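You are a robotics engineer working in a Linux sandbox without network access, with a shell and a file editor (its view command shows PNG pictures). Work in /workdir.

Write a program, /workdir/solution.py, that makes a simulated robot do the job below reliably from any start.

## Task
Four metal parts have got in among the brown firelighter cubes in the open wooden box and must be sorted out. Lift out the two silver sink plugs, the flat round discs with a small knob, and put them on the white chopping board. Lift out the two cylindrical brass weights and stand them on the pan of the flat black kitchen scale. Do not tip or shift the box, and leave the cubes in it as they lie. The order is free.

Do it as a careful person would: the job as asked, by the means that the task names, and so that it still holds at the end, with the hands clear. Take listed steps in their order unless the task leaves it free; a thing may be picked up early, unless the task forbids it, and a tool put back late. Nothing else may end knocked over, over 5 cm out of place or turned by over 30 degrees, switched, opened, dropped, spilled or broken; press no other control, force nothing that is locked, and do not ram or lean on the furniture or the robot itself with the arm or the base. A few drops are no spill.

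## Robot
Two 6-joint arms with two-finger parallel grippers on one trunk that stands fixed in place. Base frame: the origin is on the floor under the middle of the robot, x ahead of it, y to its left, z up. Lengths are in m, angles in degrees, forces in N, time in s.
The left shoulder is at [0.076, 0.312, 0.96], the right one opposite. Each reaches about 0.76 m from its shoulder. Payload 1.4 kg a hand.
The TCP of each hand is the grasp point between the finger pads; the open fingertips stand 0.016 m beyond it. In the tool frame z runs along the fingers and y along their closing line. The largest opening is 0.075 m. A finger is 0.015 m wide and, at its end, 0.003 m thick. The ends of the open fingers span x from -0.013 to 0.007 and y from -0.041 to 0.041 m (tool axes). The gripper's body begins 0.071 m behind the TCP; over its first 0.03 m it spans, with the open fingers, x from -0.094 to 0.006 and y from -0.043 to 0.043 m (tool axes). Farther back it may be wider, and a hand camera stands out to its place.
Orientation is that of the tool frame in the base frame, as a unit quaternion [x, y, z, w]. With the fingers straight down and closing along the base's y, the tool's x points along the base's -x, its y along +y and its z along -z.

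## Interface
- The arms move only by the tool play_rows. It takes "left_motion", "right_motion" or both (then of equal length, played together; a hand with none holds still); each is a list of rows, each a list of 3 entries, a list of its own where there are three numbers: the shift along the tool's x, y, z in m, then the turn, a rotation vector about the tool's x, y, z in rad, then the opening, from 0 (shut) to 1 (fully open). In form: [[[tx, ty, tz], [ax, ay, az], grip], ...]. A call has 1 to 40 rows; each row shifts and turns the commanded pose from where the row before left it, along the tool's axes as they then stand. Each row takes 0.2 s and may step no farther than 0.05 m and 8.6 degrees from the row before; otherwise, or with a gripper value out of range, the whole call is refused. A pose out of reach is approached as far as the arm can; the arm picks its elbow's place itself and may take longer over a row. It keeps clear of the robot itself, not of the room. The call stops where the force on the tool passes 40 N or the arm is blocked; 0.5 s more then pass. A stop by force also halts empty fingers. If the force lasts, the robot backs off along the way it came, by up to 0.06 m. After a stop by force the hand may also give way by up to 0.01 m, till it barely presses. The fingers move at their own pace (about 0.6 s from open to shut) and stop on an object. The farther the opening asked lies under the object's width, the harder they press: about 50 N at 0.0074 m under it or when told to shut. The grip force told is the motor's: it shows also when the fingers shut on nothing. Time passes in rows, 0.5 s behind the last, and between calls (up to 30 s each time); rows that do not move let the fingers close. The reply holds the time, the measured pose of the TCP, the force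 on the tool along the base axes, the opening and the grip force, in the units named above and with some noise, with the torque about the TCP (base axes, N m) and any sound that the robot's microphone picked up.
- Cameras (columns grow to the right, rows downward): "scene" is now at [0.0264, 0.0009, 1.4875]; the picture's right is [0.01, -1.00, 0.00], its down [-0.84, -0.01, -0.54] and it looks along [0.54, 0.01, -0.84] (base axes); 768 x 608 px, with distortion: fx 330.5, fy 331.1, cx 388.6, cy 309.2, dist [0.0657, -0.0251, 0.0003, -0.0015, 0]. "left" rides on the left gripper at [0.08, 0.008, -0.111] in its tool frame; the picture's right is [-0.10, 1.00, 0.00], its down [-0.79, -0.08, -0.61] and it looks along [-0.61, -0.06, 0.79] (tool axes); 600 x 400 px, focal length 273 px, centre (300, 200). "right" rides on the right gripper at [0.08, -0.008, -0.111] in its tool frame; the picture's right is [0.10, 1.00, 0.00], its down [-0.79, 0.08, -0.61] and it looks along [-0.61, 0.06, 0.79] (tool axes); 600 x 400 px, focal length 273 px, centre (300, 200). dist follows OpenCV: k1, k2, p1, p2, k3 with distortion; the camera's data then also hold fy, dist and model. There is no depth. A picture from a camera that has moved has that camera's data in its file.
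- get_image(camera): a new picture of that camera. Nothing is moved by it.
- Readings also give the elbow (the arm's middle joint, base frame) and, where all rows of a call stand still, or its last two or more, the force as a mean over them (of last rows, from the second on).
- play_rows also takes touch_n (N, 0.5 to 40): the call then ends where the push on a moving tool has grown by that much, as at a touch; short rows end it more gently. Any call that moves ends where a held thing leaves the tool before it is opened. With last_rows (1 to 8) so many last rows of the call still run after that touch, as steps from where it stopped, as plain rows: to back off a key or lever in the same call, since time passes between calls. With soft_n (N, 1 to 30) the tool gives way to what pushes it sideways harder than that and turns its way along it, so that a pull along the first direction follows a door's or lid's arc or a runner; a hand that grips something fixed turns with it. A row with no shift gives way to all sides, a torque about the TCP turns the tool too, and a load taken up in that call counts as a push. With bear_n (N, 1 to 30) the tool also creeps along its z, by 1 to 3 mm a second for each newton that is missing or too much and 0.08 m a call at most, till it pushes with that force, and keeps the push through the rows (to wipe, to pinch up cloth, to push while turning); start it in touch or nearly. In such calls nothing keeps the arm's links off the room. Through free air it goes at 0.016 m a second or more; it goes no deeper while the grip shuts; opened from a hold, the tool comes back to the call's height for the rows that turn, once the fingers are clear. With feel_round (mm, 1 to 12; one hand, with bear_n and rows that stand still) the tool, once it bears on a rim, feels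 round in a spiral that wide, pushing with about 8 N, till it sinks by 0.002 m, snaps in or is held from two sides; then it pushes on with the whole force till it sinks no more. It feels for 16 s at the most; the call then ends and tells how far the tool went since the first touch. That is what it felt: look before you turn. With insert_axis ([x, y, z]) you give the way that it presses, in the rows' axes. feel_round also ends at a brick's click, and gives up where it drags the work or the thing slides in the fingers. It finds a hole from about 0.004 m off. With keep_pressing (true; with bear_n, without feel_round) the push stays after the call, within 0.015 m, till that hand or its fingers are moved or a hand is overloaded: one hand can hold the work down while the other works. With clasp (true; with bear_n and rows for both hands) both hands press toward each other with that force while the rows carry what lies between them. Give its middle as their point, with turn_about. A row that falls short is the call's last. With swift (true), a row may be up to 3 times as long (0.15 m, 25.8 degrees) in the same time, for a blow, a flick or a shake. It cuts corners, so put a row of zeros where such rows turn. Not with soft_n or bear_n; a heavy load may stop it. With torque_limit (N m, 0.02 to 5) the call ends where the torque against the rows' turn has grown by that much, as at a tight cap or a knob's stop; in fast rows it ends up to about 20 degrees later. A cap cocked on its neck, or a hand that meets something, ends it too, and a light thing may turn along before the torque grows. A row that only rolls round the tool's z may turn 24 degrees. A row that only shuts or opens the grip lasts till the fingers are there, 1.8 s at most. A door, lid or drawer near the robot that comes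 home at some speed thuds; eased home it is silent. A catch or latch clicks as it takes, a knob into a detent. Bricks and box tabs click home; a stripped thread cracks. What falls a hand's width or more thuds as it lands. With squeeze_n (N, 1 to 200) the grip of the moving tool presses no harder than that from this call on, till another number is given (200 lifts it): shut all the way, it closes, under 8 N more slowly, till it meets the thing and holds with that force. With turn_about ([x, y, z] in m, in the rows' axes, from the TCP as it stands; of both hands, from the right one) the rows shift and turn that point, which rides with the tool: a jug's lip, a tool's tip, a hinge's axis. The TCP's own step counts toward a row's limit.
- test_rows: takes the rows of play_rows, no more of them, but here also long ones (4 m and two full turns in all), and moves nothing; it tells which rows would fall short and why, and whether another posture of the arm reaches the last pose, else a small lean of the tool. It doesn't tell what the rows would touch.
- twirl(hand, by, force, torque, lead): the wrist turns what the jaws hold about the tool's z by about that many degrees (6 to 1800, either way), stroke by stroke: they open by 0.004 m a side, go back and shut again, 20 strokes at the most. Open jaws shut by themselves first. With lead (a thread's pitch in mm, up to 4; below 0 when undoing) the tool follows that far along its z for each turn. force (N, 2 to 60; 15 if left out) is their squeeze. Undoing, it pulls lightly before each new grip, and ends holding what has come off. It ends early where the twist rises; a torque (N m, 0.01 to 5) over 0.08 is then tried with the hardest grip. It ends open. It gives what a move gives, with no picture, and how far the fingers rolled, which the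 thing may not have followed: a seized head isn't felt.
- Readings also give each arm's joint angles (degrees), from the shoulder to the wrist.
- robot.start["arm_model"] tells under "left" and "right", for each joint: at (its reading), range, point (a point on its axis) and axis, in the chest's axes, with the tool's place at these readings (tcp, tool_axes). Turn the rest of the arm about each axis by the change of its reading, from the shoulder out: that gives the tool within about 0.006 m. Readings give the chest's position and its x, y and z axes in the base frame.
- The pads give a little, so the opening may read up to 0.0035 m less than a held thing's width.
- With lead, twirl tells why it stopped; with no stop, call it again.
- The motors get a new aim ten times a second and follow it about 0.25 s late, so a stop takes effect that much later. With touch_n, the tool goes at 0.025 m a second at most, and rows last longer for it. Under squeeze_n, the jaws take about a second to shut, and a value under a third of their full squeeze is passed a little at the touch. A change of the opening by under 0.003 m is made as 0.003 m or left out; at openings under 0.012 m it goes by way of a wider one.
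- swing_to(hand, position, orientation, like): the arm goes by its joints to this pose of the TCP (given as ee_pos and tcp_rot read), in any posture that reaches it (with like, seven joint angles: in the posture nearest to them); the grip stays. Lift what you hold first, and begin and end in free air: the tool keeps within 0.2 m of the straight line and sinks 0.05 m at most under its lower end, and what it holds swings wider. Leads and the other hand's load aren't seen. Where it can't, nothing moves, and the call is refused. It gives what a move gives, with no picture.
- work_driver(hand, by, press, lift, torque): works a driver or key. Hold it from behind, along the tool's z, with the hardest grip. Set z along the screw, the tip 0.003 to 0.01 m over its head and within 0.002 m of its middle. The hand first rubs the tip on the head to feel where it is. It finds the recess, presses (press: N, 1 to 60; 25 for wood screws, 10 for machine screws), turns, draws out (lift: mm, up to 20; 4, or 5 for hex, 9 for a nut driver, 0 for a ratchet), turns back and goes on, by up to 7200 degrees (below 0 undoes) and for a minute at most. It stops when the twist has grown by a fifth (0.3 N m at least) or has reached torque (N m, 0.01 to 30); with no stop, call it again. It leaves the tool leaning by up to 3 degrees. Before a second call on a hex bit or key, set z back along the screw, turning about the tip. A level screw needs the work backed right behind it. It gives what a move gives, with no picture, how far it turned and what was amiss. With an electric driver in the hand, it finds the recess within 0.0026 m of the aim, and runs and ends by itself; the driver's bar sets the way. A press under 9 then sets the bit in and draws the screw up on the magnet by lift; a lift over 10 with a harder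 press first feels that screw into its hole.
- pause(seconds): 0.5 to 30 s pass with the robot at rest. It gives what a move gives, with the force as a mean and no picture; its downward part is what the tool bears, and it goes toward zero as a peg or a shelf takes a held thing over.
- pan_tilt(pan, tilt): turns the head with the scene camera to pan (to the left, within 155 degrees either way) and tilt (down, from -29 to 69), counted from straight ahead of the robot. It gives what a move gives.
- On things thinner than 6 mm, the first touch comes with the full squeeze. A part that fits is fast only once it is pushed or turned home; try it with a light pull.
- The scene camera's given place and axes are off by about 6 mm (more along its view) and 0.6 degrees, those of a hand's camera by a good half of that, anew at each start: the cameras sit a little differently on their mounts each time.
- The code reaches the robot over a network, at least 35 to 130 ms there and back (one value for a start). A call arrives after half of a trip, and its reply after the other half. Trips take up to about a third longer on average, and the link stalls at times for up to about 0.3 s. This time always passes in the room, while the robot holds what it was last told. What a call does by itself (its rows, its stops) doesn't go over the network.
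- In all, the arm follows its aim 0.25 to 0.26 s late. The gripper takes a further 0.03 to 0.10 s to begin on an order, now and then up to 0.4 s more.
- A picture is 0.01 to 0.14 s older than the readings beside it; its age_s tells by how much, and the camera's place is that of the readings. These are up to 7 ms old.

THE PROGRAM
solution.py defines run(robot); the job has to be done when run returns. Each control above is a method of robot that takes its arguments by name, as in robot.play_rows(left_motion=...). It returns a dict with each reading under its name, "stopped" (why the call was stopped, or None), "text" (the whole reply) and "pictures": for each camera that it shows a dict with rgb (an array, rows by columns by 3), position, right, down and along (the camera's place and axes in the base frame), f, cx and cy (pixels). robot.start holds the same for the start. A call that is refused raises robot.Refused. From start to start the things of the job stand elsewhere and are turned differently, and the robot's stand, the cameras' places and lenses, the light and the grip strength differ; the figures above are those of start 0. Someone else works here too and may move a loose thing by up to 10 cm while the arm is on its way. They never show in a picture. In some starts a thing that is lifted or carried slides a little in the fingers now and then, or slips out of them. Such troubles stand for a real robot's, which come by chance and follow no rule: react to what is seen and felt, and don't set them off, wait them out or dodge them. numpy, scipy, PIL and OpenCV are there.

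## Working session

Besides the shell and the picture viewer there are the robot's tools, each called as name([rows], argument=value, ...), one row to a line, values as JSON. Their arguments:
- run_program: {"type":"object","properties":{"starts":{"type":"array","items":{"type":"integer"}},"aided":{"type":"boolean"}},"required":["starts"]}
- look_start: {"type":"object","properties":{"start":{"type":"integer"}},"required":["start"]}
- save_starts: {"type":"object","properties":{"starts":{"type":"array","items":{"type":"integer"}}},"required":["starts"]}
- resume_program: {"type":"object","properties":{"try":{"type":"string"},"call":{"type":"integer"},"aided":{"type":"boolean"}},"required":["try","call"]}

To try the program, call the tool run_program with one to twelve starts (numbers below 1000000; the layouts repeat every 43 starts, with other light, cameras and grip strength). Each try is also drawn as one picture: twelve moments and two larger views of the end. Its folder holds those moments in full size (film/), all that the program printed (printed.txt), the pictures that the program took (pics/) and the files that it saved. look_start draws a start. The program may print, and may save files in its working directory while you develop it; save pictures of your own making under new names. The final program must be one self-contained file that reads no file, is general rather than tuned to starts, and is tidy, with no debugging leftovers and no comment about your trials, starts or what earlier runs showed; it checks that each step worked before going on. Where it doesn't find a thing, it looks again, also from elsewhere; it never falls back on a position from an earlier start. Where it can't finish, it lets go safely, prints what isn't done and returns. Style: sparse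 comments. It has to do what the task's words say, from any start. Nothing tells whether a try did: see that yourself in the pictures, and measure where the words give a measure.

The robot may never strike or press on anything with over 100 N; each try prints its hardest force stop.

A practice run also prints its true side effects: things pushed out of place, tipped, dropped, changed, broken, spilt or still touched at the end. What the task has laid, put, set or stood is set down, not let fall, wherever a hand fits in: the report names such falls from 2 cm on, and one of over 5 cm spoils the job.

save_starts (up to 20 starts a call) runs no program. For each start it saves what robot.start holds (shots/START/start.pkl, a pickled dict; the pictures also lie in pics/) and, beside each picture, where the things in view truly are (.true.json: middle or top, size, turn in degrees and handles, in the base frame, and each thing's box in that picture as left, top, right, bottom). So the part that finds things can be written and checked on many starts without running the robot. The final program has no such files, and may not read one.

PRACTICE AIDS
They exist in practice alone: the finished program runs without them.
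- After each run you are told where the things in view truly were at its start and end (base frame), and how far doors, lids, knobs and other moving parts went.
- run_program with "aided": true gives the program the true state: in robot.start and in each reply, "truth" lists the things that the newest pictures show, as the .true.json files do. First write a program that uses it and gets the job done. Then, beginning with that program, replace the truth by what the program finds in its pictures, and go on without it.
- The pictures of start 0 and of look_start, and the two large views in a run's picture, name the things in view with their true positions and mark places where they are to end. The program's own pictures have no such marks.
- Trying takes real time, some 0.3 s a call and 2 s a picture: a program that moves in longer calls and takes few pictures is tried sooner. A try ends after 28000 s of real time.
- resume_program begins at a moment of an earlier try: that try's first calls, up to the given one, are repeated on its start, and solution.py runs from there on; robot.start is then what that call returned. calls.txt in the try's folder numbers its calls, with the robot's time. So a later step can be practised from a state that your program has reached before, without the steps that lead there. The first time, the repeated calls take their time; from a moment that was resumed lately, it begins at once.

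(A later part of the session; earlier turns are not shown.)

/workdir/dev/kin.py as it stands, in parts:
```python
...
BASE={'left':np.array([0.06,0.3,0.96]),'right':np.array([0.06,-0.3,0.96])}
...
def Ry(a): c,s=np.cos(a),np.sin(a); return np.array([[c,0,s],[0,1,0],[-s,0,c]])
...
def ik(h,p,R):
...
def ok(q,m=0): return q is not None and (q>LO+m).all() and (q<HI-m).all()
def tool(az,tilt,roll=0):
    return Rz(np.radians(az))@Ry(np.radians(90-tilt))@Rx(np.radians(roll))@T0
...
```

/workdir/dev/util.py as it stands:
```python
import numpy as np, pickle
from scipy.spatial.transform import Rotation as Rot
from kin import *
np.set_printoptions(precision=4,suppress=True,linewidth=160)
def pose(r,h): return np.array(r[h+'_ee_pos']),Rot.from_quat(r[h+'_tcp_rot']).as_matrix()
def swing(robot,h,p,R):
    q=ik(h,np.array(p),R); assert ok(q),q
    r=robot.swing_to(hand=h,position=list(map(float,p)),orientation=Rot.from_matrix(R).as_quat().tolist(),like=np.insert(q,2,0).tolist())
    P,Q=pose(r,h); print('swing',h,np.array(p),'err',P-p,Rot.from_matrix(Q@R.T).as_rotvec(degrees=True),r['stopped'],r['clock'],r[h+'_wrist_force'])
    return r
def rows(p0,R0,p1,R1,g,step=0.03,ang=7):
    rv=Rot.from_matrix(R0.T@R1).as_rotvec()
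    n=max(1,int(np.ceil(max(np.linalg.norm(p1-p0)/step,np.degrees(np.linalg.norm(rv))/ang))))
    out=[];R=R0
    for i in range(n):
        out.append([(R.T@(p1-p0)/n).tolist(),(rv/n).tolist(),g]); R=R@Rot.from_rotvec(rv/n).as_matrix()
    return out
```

View /workdir/v/a.jpg

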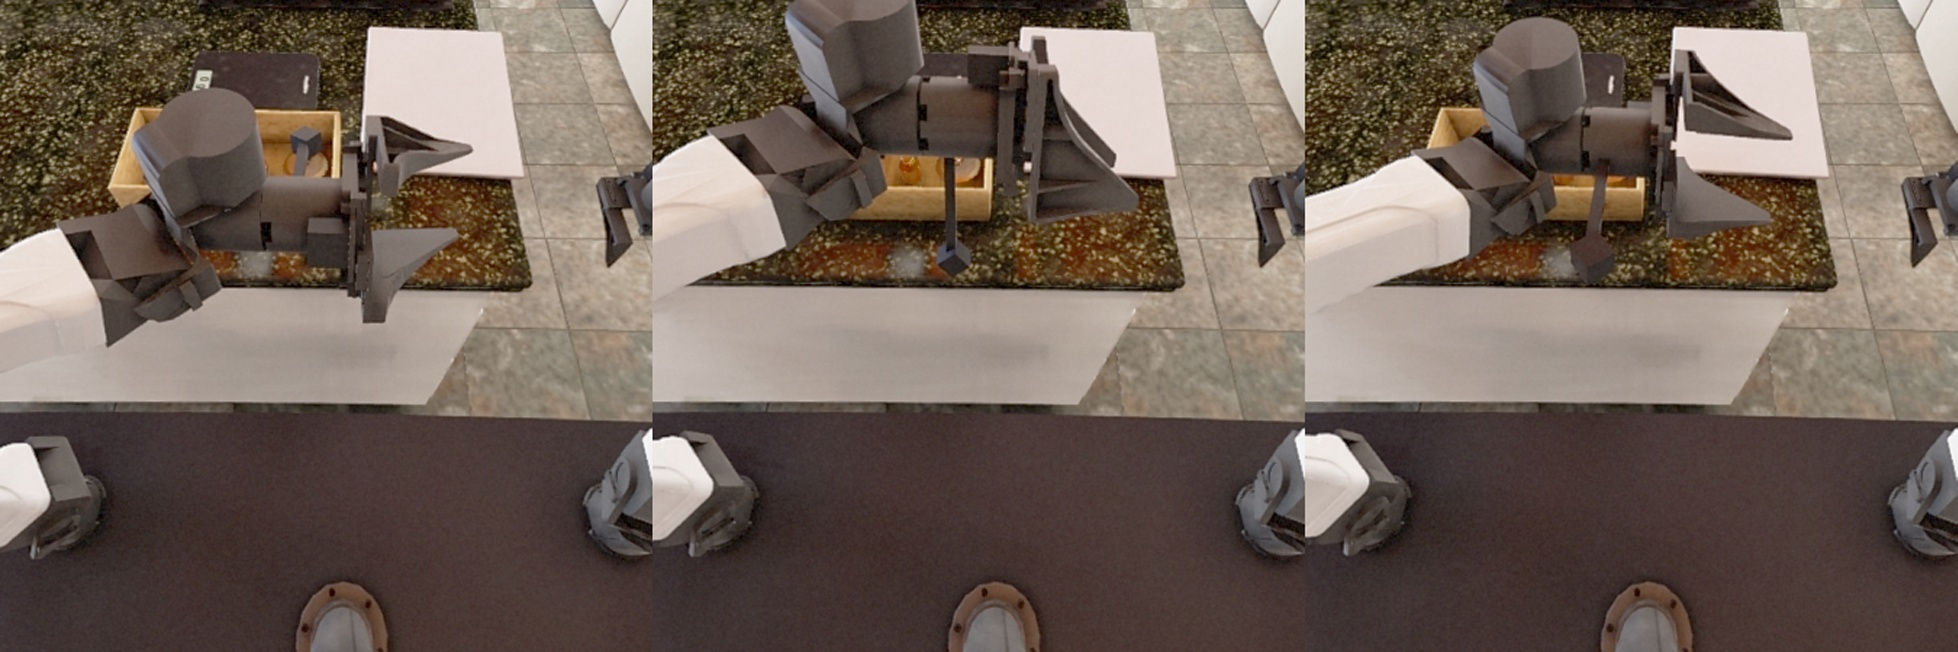

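View /workdir/v/b.jpg

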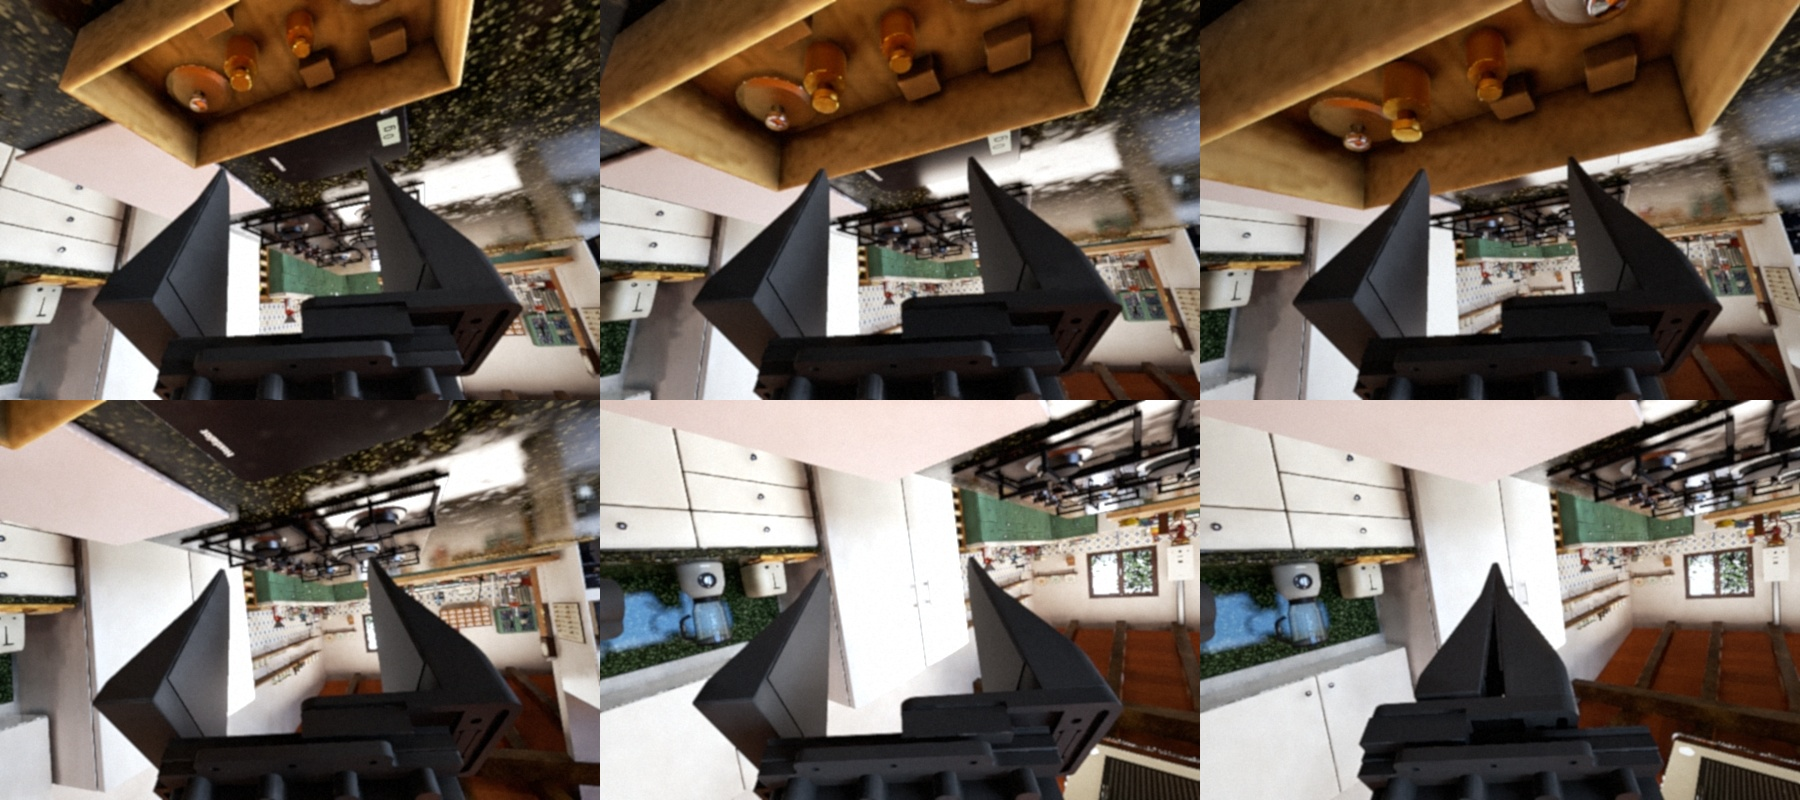

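```bash
cd /workdir; python3 -c "
import cv2,numpy as np
d='runs/006_start0/pics/'
a=cv2.imread(d+'015_left.png')[0:200,80:460][::-1,::-1]
b=cv2.imread(d+'012_left.png')[0:200,100:480][::-1,::-1]
cv2.imwrite('v/a.jpg',cv2.resize(np.vstack([a,b]),None,fx=3.5,fy=3.5,interpolation=cv2.INTER_CUBIC))
"
cat > solution.py <<'E'
import sys; sys.path.insert(0,'/workdir/dev')
from util import *
def run(robot):
    log=[]
    def snap(tag,cams):
        for c in cams:
            r=robot.get_image(camera=c); log.append((tag,c,r))
    def down(h,d,g,t=3):
        r=robot.pause(seconds=0.5); p,R=pose(r,h)
        r=robot.play_rows(**{h+'_motion':rows(p,R,p+[0,0,-d],R,g,step=0.005)},touch_n=t)
        P,Q=pose(r,h); print('touch',r['stopped'],P,r[h+'_wrist_force'],r[h+'_ft_torque'],'cam',P+Q@[0.08,0.008,-0.111],'tip',P+Q@[0.007,0,0.016],r['clock'])
        r=robot.pause(seconds=0.5); print(pose(r,h)[0],r[h+'_wrist_force'])
    swing(robot,'left',[0.45,0.45,1.08],tool(20,40))
    for t,rl in ((30,0),(45,0),(65,0),(75,0),(75,30),(75,-30)):
        swing(robot,'left',[0.6 if t>40 else 0.54,0.45,1.01],tool(15,t,rl))
        down('left',0.12,0); snap('t',['left'])
        r=robot.pause(seconds=0.5); p,R=pose(r,'left')
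        robot.play_rows(left_motion=rows(p,R,p+[0,0,0.06],R,0))
    pickle.dump(log,open('log.pkl','wb'))
E
cd dev; python3 -c "
from util import *
print(ik('left',np.array([0.45,0.45,1.08]),tool(20,40)))
for t,rl in ((30,0),(45,0),(65,0),(75,0),(75,30),(75,-30)): print(ik('left',np.array([0.6 if t>40 else 0.54,0.45,1.01]),tool(15,t,rl)))"
```

```text
[-21.2578   7.6156  79.8683  52.5228  89.1915  -0.9636]
[-17.5855  36.8271  51.1045  62.0937  88.7076  -2.2395]
[-15.6197  35.1151  60.6513  39.2353  89.5618  -0.4382]
[-15.6858  21.1051  95.2166  -1.3202  89.3785  -0.2898]
[-15.7143  19.0166 106.8434 -20.8589  89.31    -0.1849]
[-12.6413  19.2524 107.919  -22.1593  92.2782 -29.3892]
[-18.7885  19.3614 107.763  -22.0931  86.3408  29.0181]
```

View /workdir/v/a.jpg

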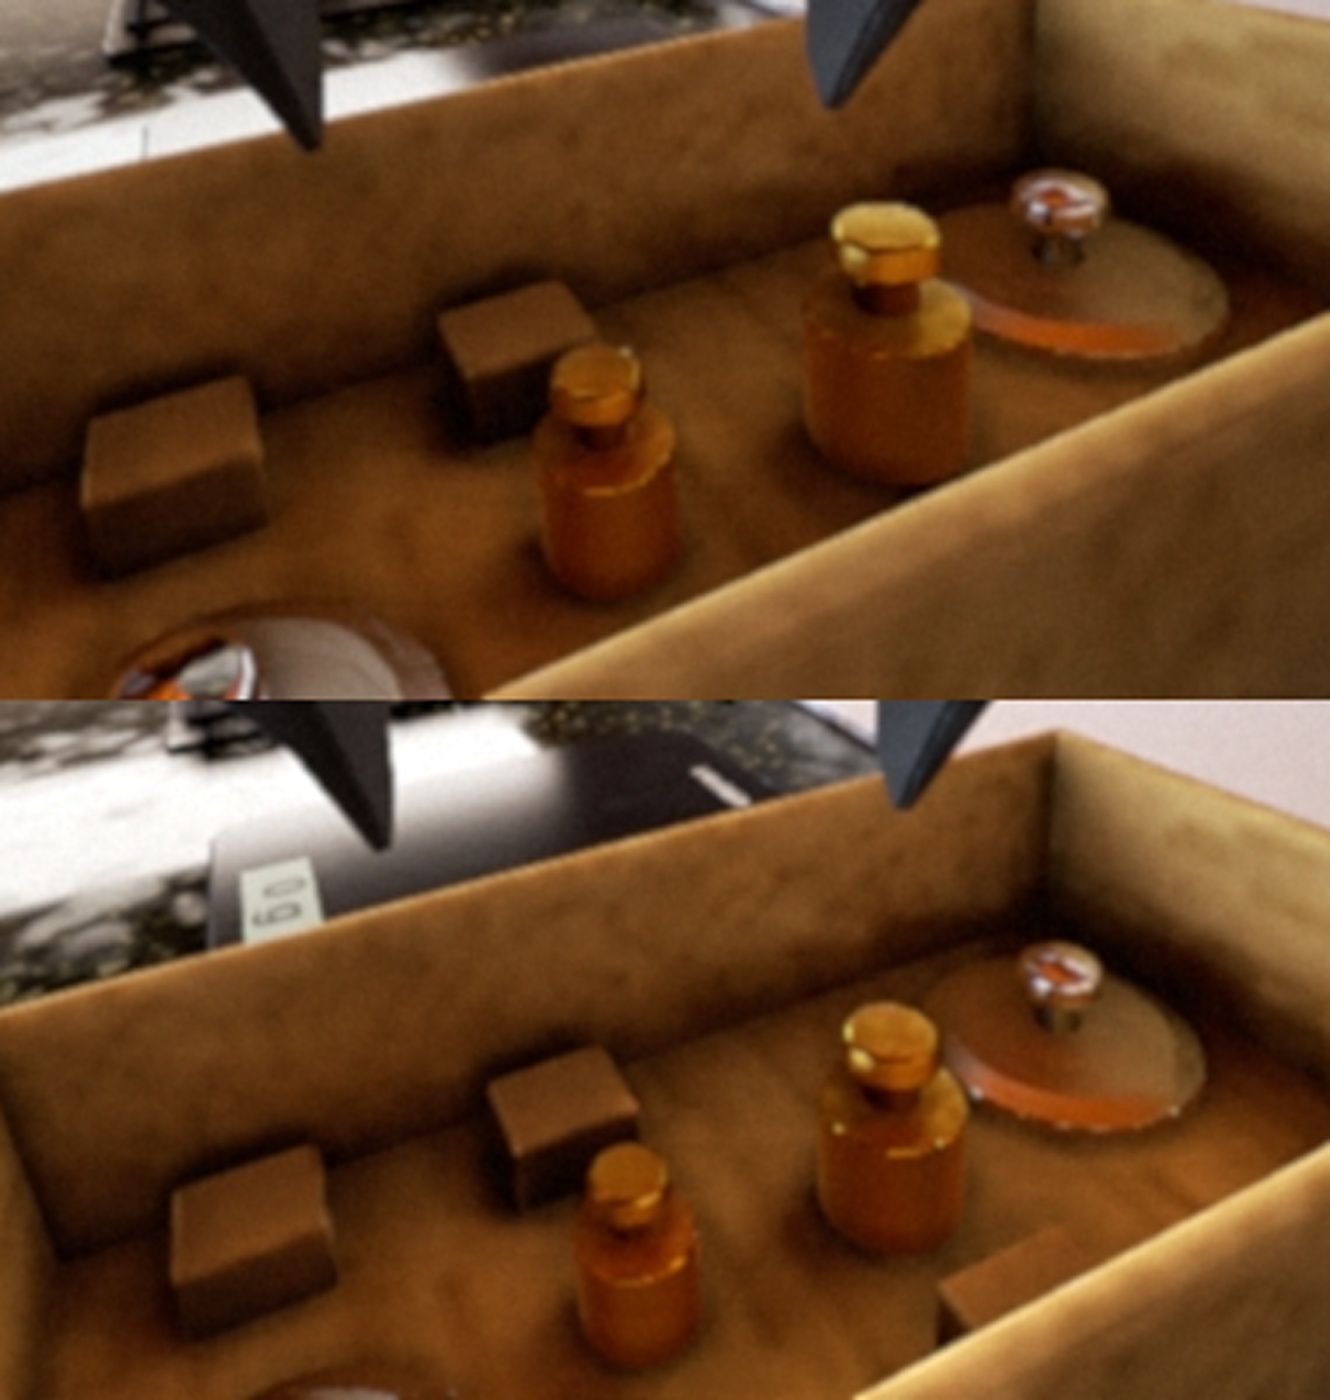

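run_program(starts=[0], aided=true)

```text
start 0: the program ran to its end; ended at 45 s after 43 calls; force stops 0; side effects: none; picture: runs/007_start0/film.png
truly, at the start (base frame, m): plug middle [0.47, 0.264, 0.93], turned 90.0 degrees; chopping board top [0.675, -0.149, 0.919], turned 90.0 degrees; plug middle [0.51, 0.068, 0.93], turned 90.0 degrees; two hundred gram weight middle [0.49, 0.136, 0.94], turned 90.0 degrees; kitchen scale pan top [0.68, 0.148, 0.928], turned 180.0 degrees; hundred gram weight middle [0.49, 0.196, 0.935], turned 90.0 degrees; firelighter cube middle [0.535, 0.266, 0.926], turned 90.0 degrees; kindling box middle [0.49, 0.166, 0.945], turned -180.0 degrees; chopping board middle [0.675, -0.149, 0.914], turned 87.0 degrees; firelighter cube middle [0.535, 0.196, 0.926], turned 90.0 degrees
truly, at the end (base frame, m): plug middle [0.47, 0.264, 0.93], turned 90.0 degrees; chopping board top [0.675, -0.149, 0.919], turned 90.0 degrees; plug middle [0.51, 0.068, 0.93], turned 90.0 degrees; two hundred gram weight middle [0.49, 0.136, 0.94], turned 90.0 degrees; kitchen scale pan top [0.68, 0.148, 0.928], turned 180.0 degrees; hundred gram weight middle [0.49, 0.196, 0.935], turned 90.0 degrees; firelighter cube middle [0.535, 0.266, 0.926], turned 90.0 degrees; kitchen scale tare button middle [0.625, 0.252, 0.929], slid to -0.0 (shut 0.0, open 0.002); firelighter cube middle [0.535, 0.196, 0.926], turned 90.0 degrees; kitchen scale middle [0.68, 0.166, 0.919], turned 180.0 degrees; kindling box middle [0.49, 0.166, 0.945], turned -180.0 degrees; chopping board middle [0.675, -0.149, 0.914], turned 87.0 degrees
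truly, parts that move: kitchen scale tare button slides from 0 (shut) to 2 (open) mm: -0 at the start, -0 to -0 on the way, -0 at the end
opped in row 2 (left hand): the force on the tool changed by as much as was asked; the commanded pose now lies on the row's line, as far along as the tool got [0.5386 0.4521 1.0117] [3.1, 1.3, 2.5] [-0.05, 0.04, 0.0] cam [0.4162 0.4263 1.0677] tip [0.5405 0.4526 0.9943] 4.1
[0.5386 0.4519 1.0116] [-1.7, 0.3, -1.2]
swing left [0.6  0.45 1.01] err [ 0.0012  0.0018 -0.003 ] [-0.1942  0.4279 -0.2601] None 8.8 [7.6, 2.1, 2.6]
touch stopped in row 2 (left hand): the force on the tool changed by as much as was asked; the commanded pose now lies on the row's line, as far along as the tool got [0.5995 0.4515 1.0018] [-1.7, -0.2, -1.7] [-0.02, 0.02, -0.02] cam [0.4672 0.425  1.0259] tip [0.6054 0.453  0.9854] 10.9
[0.6004 0.4513 1.0002] [6.4, 2.8, 2.2]
swing left [0.6  0.45 1.01] err [ 0.0014  0.0012 -0.0039] [-0.2265  0.9228 -0.0841] None 15.9 [6.2, 2.6, 0.7]
touch stopped in row 2 (left hand): the force on the tool changed by as much as was asked; the commanded pose now lies on the row's line, as far along as the tool got [0.5997 0.4507 1.001 ] [0.1, 0.6, -0.6] [0.04, 0.04, -0.04] cam [0.4672 0.4237 0.9785] tip [0.6106 0.4536 0.9876] 18.0
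[0.6002 0.4507 1.0006] [4.2, 1.5, 0.4]
swing left [0.6  0.45 1.01] err [ 0.0021  0.0021 -0.0045] [-0.0193  0.8185 -0.0145] None 22.4 [9.5, 2.5, 0.1]
touch stopped in row 4 (left hand): the force on the tool changed by as much as was asked; the commanded pose now lies on the row's line, as far along as the tool got [0.5996 0.4508 0.9989] [-0.6, 0.9, -0.5] [0.0, -0.02, 0.02] cam [0.4736 0.4257 0.9512] tip [0.6127 0.4543 0.9879] 24.8
[0.5997 0.4505 0.999 ] [0.7, 0.1, -0.8]
swing left [0.6  0.45 1.01] err [0.0002 0.0012 0.0078] [-0.2869 -0.8162  0.067 ] None 29.0 [2.4, 1.5, 2.1]
touch stopped in row 13 (left hand): the force on the tool changed by as much as was asked; the commanded pose now lies on the row's line, as far along as the tool got [0.5997 0.4506 0.9642] [0.4, 1.2, 0.0] [-0.02, 0.02, -0.04] cam [0.4682 0.4638 0.9279] tip [0.6124 0.4576 0.9544] 33.2
[0.5992 0.4504 0.9633] [-0.1, 0.2, -0.9]
swing left [0.6  0.45 1.01] err [ 0.     -0.0006  0.0071] [ 0.4828 -0.3381 -0.1368] None 37.5 [1.1, -1.1, 3.6]
touch stopped in row 10 (left hand): the force on the tool changed by as much as was asked; the commanded pose now lies on the row's line, as far along as the tool got [0.6014 0.4494 0.978 ] [0.4, -0.4, -1.2] [-0.02, 0.06, 0.05] cam [0.4881 0.386  0.9341] tip [0.6158 0.4496 0.9682] 41.2
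[0.6015 0.4493 0.9779] [-0.2, -0.6, -0.5]
```

```bash
cd /workdir; cat > solution.py <<'E'
import sys; sys.path.insert(0,'/workdir/dev')
from util import *
def run(robot):
    log=[]
    h='left'
    swing(robot,'left',[0.45,0.45,1.08],tool(20,40))
    for t,rl,z in ((30,0,0.95),(45,0,0.95),(75,0,1.0),(75,30,0.985)):
        p=np.array([0.6 if t>40 else 0.54,0.45,1.03]); R=tool(15,t,rl)
        swing(robot,'left',p,R)
        robot.play_rows(left_motion=rows(p,R,np.r_[p[:2],z],R,0)); p[2]=z
        for k in range(20):
            r=robot.play_rows(left_motion=rows(p,R,p+[0,0,-0.003],R,0)+[[[0,0,0],[0,0,0],0]]*2); p=p+[0,0,-0.003]
            P,Q=pose(r,h); print(k,'cmd %.4f'%p[2],P-p,Rot.from_matrix(Q@R.T).as_rotvec(degrees=True).round(1),r.get('left_mean force'),r[h+'_ft_torque'],'cam %.4f'%(P+Q@[0.08,0.008,-0.111])[2],'tip %.4f'%(P+Q@[0.007,0,0.016])[2],r['stopped'])
            if r['stopped']: break
        log.append(robot.get_image(camera='left'))
        robot.play_rows(left_motion=rows(p,R,p+[0,0,0.09],R,0))
    pickle.dump(log,open('log.pkl','wb'))
E
```

```text
(no output)
```

run_program(starts=[0])

```text
start 0: the program ran to its end; ended at 109 s after 97 calls; force stops 0; side effects: none; picture: runs/008_start0/film.png
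truly, at the start (base frame, m): plug middle [0.47, 0.264, 0.93], turned 90.0 degrees; chopping board top [0.675, -0.149, 0.919], turned 90.0 degrees; plug middle [0.51, 0.068, 0.93], turned 90.0 degrees; two hundred gram weight middle [0.49, 0.136, 0.94], turned 90.0 degrees; kitchen scale pan top [0.68, 0.148, 0.928], turned 180.0 degrees; hundred gram weight middle [0.49, 0.196, 0.935], turned 90.0 degrees; firelighter cube middle [0.535, 0.266, 0.926], turned 90.0 degrees; kindling box middle [0.49, 0.166, 0.945], turned -180.0 degrees; chopping board middle [0.675, -0.149, 0.914], turned 87.0 degrees; firelighter cube middle [0.535, 0.196, 0.926], turned 90.0 degrees
truly, at the end (base frame, m): plug middle [0.47, 0.264, 0.93], turned 90.0 degrees; chopping board top [0.675, -0.149, 0.919], turned 90.0 degrees; plug middle [0.51, 0.068, 0.93], turned 90.0 degrees; two hundred gram weight middle [0.49, 0.136, 0.94], turned 90.0 degrees; kitchen scale pan top [0.68, 0.148, 0.928], turned 180.0 degrees; hundred gram weight middle [0.49, 0.196, 0.935], turned 90.0 degrees; firelighter cube middle [0.535, 0.266, 0.926], turned 90.0 degrees; kitchen scale tare button middle [0.625, 0.252, 0.929], slid to -0.0 (shut 0.0, open 0.002); firelighter cube middle [0.535, 0.196, 0.926], turned 90.0 degrees; kitchen scale middle [0.68, 0.166, 0.919], turned 180.0 degrees; kindling box middle [0.49, 0.166, 0.945], turned -180.0 degrees; chopping board middle [0.675, -0.149, 0.914], turned 87.0 degrees
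truly, parts that move: kitchen scale tare button slides from 0 (shut) to 2 (open) mm: -0 at the start, -0 to -0 on the way, -0 at the end
[ 0.0012  0.0014 -0.0042] [-0.4035  0.369   0.0426] None 83.4 [8.7, 3.5, 1.4]
0 cmd 0.9820 [-0.0001  0.0005  0.0061] [-0.2 -0.6  0. ] [0.06, 0.44, 2.51] [-0.05, 0.05, -0.05] cam 0.9523 tip 0.9782 None
1 cmd 0.9790 [0.0001 0.0005 0.0076] [-0.2 -0.8 -0. ] [0.35, 0.68, 2.79] [-0.05, 0.08, -0.02] cam 0.9504 tip 0.9767 None
2 cmd 0.9760 [-0.0002  0.0005  0.0066] [-0.2 -0.6  0. ] [-0.79, 0.22, 2.22] [-0.07, 0.08, -0.04] cam 0.9468 tip 0.9727 None
3 cmd 0.9730 [0.0003 0.0012 0.0073] [-0.2 -0.8 -0. ] [-0.01, 0.13, 3.19] [-0.04, 0.07, -0.02] cam 0.9441 tip 0.9704 None
4 cmd 0.9700 [0.0001 0.0009 0.0061] [-0.2 -0.8 -0. ] [-1.36, -0.12, 2.42] [-0.04, 0.04, 0.0] cam 0.9399 tip 0.9662 None
5 cmd 0.9670 [0.0006 0.0011 0.0069] [-0.2 -0.8 -0. ] [-0.18, 0.49, 2.34] [-0.06, 0.03, -0.02] cam 0.9377 tip 0.9640 None
6 cmd 0.9640 [0.0001 0.0009 0.0059] [-0.2 -0.6  0. ] [-1.47, -0.46, 2.44] [-0.07, 0.1, -0.02] cam 0.9341 tip 0.9600 None
7 cmd 0.9610 [0.0013 0.0011 0.0067] [-0.2 -0.8 -0. ] [-0.36, 0.27, 2.27] [-0.04, 0.03, 0.0] cam 0.9315 tip 0.9578 None
8 cmd 0.9580 [0.001  0.0008 0.0068] [-0.2 -0.8 -0. ] [0.56, 0.28, 2.32] [-0.06, 0.06, -0.04] cam 0.9286 tip 0.9549 None
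9 cmd 0.9550 [0.0013 0.0011 0.0093] [-0.1 -1.   0. ] [0.09, 0.25, 3.4] [-0.12, 0.24, 0.06] cam 0.9277 tip 0.9545 None
10 cmd 0.9520 [0.0015 0.0018 0.013 ] [ 0.1 -1.5  0.2] [-0.84, -0.27, 4.51] [-0.11, 0.37, 0.12] cam 0.9273 tip 0.9553 None
11 cmd 0.9490 [0.0019 0.0025 0.0166] [ 0.5 -1.8  0.5] [-1.03, -0.67, 4.98] [-0.12, 0.64, 0.22] cam 0.9273 tip 0.9561 None
12 cmd 0.9460 [0.0026 0.0032 0.0202] [ 0.8 -2.1  0.6] [-1.77, -1.1, 6.33] [-0.15, 0.76, 0.26] cam 0.9272 tip 0.9568 None
13 cmd 0.9430 [0.003  0.0038 0.0234] [ 1.2 -2.4  0.8] [-2.63, -0.83, 7.17] [-0.12, 0.86, 0.26] cam 0.9269 tip 0.9571 None
14 cmd 0.9400 [0.0035 0.0046 0.0269] [ 1.5 -2.6  0.9] [-2.35, -1.11, 8.29] [-0.11, 1.08, 0.36] cam 0.9268 tip 0.9577 None
15 cmd 0.9370 [0.0034 0.0049 0.0305] [ 1.9 -3.   1.1] [-3.1, -1.95, 9.1] [-0.11, 1.25, 0.4] cam 0.9267 tip 0.9584 None
16 cmd 0.9340 [0.0039 0.0057 0.0342] [ 2.3 -3.3  1.2] [-2.41, -2.01, 9.48] [-0.11, 1.3, 0.41] cam 0.9268 tip 0.9592 None
17 cmd 0.9310 [0.0043 0.0059 0.038 ] [ 2.7 -3.8  1.2] [-4.47, -2.59, 10.5] [-0.15, 1.51, 0.5] cam 0.9267 tip 0.9602 None
18 cmd 0.9280 [0.0049 0.0065 0.0414] [ 3.2 -4.1  1.4] [-3.93, -2.93, 11.61] [-0.11, 1.71, 0.57] cam 0.9264 tip 0.9607 None
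19 cmd 0.9250 [0.0057 0.0067 0.0452] [ 3.5 -4.6  1.3] [-4.0, -3.24, 11.99] [-0.14, 1.78, 0.62] cam 0.9262 tip 0.9617 None
```

```bash
cd /workdir; head -66 runs/008_start0/printed.txt | awk 'NR%2==1' | cut -c1-150
```

```text
swing left [0.45 0.45 1.08] err [-0.0013  0.0005  0.0013] [ 0.3268 -0.1968  0.075 ] None 1.0 [-7.6, -1.0, -4.9]
0 cmd 0.9470 [-0.0014  0.0016 -0.0067] [-0.5  0.9  0.5] [7.52, 2.3, 2.07] [-0.05, 0.05, 0.04] cam 0.9986 tip 0.9229 None
2 cmd 0.9410 [-0.0009  0.0015 -0.0049] [-0.5  0.8  0.5] [5.9, 2.59, 1.59] [-0.03, 0.04, 0.03] cam 0.9942 tip 0.9187 None
4 cmd 0.9350 [-0.0003  0.001  -0.0037] [-0.4  0.6  0.4] [6.18, 2.19, 1.74] [0.0, 0.06, 0.0] cam 0.9889 tip 0.9139 None
6 cmd 0.9290 [-0.0005  0.0014  0.0008] [-0.3  0.4  0.4] [6.9, 2.35, 4.43] [-0.09, 0.07, 0.02] cam 0.9868 tip 0.9124 None
8 cmd 0.9230 [-0.0005  0.0014  0.0065] [-0.2  0.   0.4] [6.56, 2.3, 6.09] [-0.08, 0.04, -0.01] cam 0.9858 tip 0.9121 None
10 cmd 0.9170 [-0.0003  0.0012  0.012 ] [-0.1 -0.3  0.5] [3.14, 1.71, 6.97] [-0.06, 0.05, 0.02] cam 0.9845 tip 0.9117 None
12 cmd 0.9110 [-0.0004  0.0011  0.0178] [ 0.1 -0.6  0.4] [2.75, 1.23, 9.12] [-0.07, 0.06, -0.01] cam 0.9835 tip 0.9115 None
14 cmd 0.9050 [-0.0004  0.0011  0.0235] [ 0.2 -1.   0.4] [2.53, 1.44, 10.35] [-0.13, 0.18, 0.0] cam 0.9824 tip 0.9112 None
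16 cmd 0.8990 [-0.0005  0.0011  0.029 ] [ 0.4 -1.6  0.4] [0.64, 0.48, 11.93] [-0.06, 0.11, 0.0] cam 0.9806 tip 0.9107 None
18 cmd 0.8930 [-0.0006  0.0012  0.0346] [ 0.5 -1.9  0.4] [0.06, 0.16, 13.55] [-0.11, 0.23, -0.01] cam 0.9794 tip 0.9103 None
swing left [0.6  0.45 1.03] err [-0.0018  0.0004  0.0025] [ 0.0686  0.0539 -0.1628] None 29.1 [-11.6, -2.0, -5.2]
1 cmd 0.9440 [-0.0006  0.0015 -0.0043] [-0.2  0.8 -0.1] [4.7, 2.05, 1.37] [-0.04, 0.06, 0.01] cam 0.9635 tip 0.9233 None
3 cmd 0.9380 [-0.0007  0.0007 -0.003 ] [-0.1  0.5 -0.2] [5.16, 2.14, 1.49] [0.0, 0.06, -0.02] cam 0.9582 tip 0.9187 None
5 cmd 0.9320 [-0.0002  0.0009  0.0006] [-0.1  0.4 -0.2] [2.42, 1.18, 1.48] [-0.05, 0.04, -0.01] cam 0.9556 tip 0.9163 None
7 cmd 0.9260 [-0.0003  0.0008  0.0041] [-0.1  0.2 -0.2] [3.32, 1.35, 3.3] [-0.05, 0.05, -0.04] cam 0.9525 tip 0.9138 None
9 cmd 0.9200 [-0.0001  0.0007  0.0093] [ 0.1 -0.2 -0.3] [2.42, 1.47, 5.6] [-0.04, 0.03, -0.06] cam 0.9508 tip 0.9131 None
11 cmd 0.9140 [-0.0001  0.0008  0.015 ] [ 0.2 -0.3 -0.1] [2.45, 1.14, 8.17] [-0.09, 0.17, -0.05] cam 0.9501 tip 0.9128 None
13 cmd 0.9080 [-0.0003  0.0008  0.0207] [ 0.3 -0.6 -0.1] [1.8, 0.97, 8.78] [-0.08, 0.2, -0.09] cam 0.9490 tip 0.9125 None
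15 cmd 0.9020 [-0.0004  0.0008  0.0263] [ 0.5 -1.  -0.2] [-0.68, 0.52, 10.19] [-0.08, 0.16, -0.05] cam 0.9476 tip 0.9122 None
17 cmd 0.8960 [-0.0006  0.0009  0.0319] [ 0.5 -1.3 -0.2] [-1.67, -0.14, 11.58] [-0.09, 0.24, -0.01] cam 0.9465 tip 0.9118 None
19 cmd 0.8900 [-0.0006  0.001   0.0375] [ 0.6 -1.6 -0.3] [-4.26, -0.57, 13.37] [-0.07, 0.14, -0.04] cam 0.9454 tip 0.9114 None
0 cmd 0.9970 [0.0002 0.0004 0.0068] [ 0.2 -0.3 -0.1] [0.2, -0.24, 2.47] [0.03, 0.06, 0.02] cam 0.9545 tip 0.9930 None
2 cmd 0.9910 [0.0002 0.0003 0.007 ] [ 0.2 -0.3 -0.3] [0.33, 0.46, 2.89] [0.0, 0.04, -0.01] cam 0.9487 tip 0.9872 None
4 cmd 0.9850 [0.0004 0.0005 0.0079] [ 0.1 -0.3 -0.2] [0.47, 0.31, 2.28] [0.02, 0.03, -0.01] cam 0.9436 tip 0.9821 None
6 cmd 0.9790 [0.0008 0.0005 0.0065] [ 0.1 -0.3 -0.2] [-0.35, -0.02, 2.43] [0.0, 0.09, 0.02] cam 0.9362 tip 0.9747 None
8 cmd 0.9730 [0.0005 0.0008 0.0066] [ 0.1 -0.2 -0.2] [-1.33, -0.37, 2.8] [-0.1, 0.35, -0.04] cam 0.9307 tip 0.9687 None
10 cmd 0.9670 [0.0015 0.0014 0.0137] [ 0.3 -0.8 -0.1] [-1.59, -0.88, 4.01] [-0.11, 0.52, 0.0] cam 0.9303 tip 0.9700 None
12 cmd 0.9610 [0.0018 0.0013 0.0203] [ 0.4 -1.1 -0.2] [-1.19, -0.44, 9.58] [-0.48, 1.93, 0.05] cam 0.9302 tip 0.9707 None
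14 cmd 0.9550 [0.0018 0.0016 0.0263] [ 0.5 -1.3 -0.3] [-3.94, -1.12, 11.84] [-0.55, 2.35, 0.11] cam 0.9296 tip 0.9707 None
16 cmd 0.9490 [0.0024 0.0027 0.0361] [ 1.  -2.8  0.1] [-3.92, -1.16, 15.0] [-0.59, 2.6, 0.14] cam 0.9300 tip 0.9749 None
18 cmd 0.9430 [0.0035 0.0025 0.0435] [ 1.2 -3.6  0.1] [-6.06, -1.19, 15.32] [-0.63, 2.47, 0.07] cam 0.9296 tip 0.9765 None
swing left [0.6  0.45 1.03] err [ 0.0012  0.0014 -0.0042] [-0.4035  0.369   0.0426] None 83.4 [8.7, 3.5, 1.4]
```

```bash
cd /workdir; cat > solution.py <<'E'
import sys; sys.path.insert(0,'/workdir/dev')
from util import *
def run(robot):
    log=[]; rng=np.random.default_rng(1)
    T=robot.start['truth']
    T=T['things'] if isinstance(T,dict) else T
    box=[o for o in T if o['name']=='kindling box'][0]; c=np.array(box['centre'])
    for h in ('left','right'):
        p,R=pose(robot.start,h)
        robot.play_rows(**{h+'_motion':rows(p,R,np.r_[p[:2]-[0.03,0],max(p[2],1.02)],R@Ry(-0.4),1)})
        swing(robot,h,BASE[h]+[0.25,0,0.18],tool(0,50))
    for h in ('left','right'):
        d=c-BASE[h]; az0=np.degrees(np.arctan2(d[1],d[0])); n=0
        for k in range(3000):
            az=az0+rng.uniform(-20,20); t=rng.uniform(20,55); R=tool(az,t,rng.uniform(-15,15) if n%3==0 else 0)
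            cam=np.r_[c[:2],0]+np.r_[-rng.uniform(0.12,0.3)*np.array([np.cos(np.radians(az)),np.sin(np.radians(az))]),rng.uniform(1.04,1.18)]+np.r_[rng.uniform(-.04,.04,2),0]
            p=cam-R@[0.08,0,-0.111]
            v=R.T@(c-cam); a=np.degrees(np.arctan2(-v[0],v[2]))
            if p[2]<1.025 or not 14<a<30 or not ok(ik(h,p,R),3): continue
            swing(robot,h,p,R); robot.pause(seconds=0.5)
            log.append((h,robot.get_image(camera=h))); n+=1
            if n>=12: break
        swing(robot,h,BASE[h]+[0.25,0,0.18],tool(0,50))
    pickle.dump((box,log),open('log.pkl','wb'))
E
```

```text
(no output)
```

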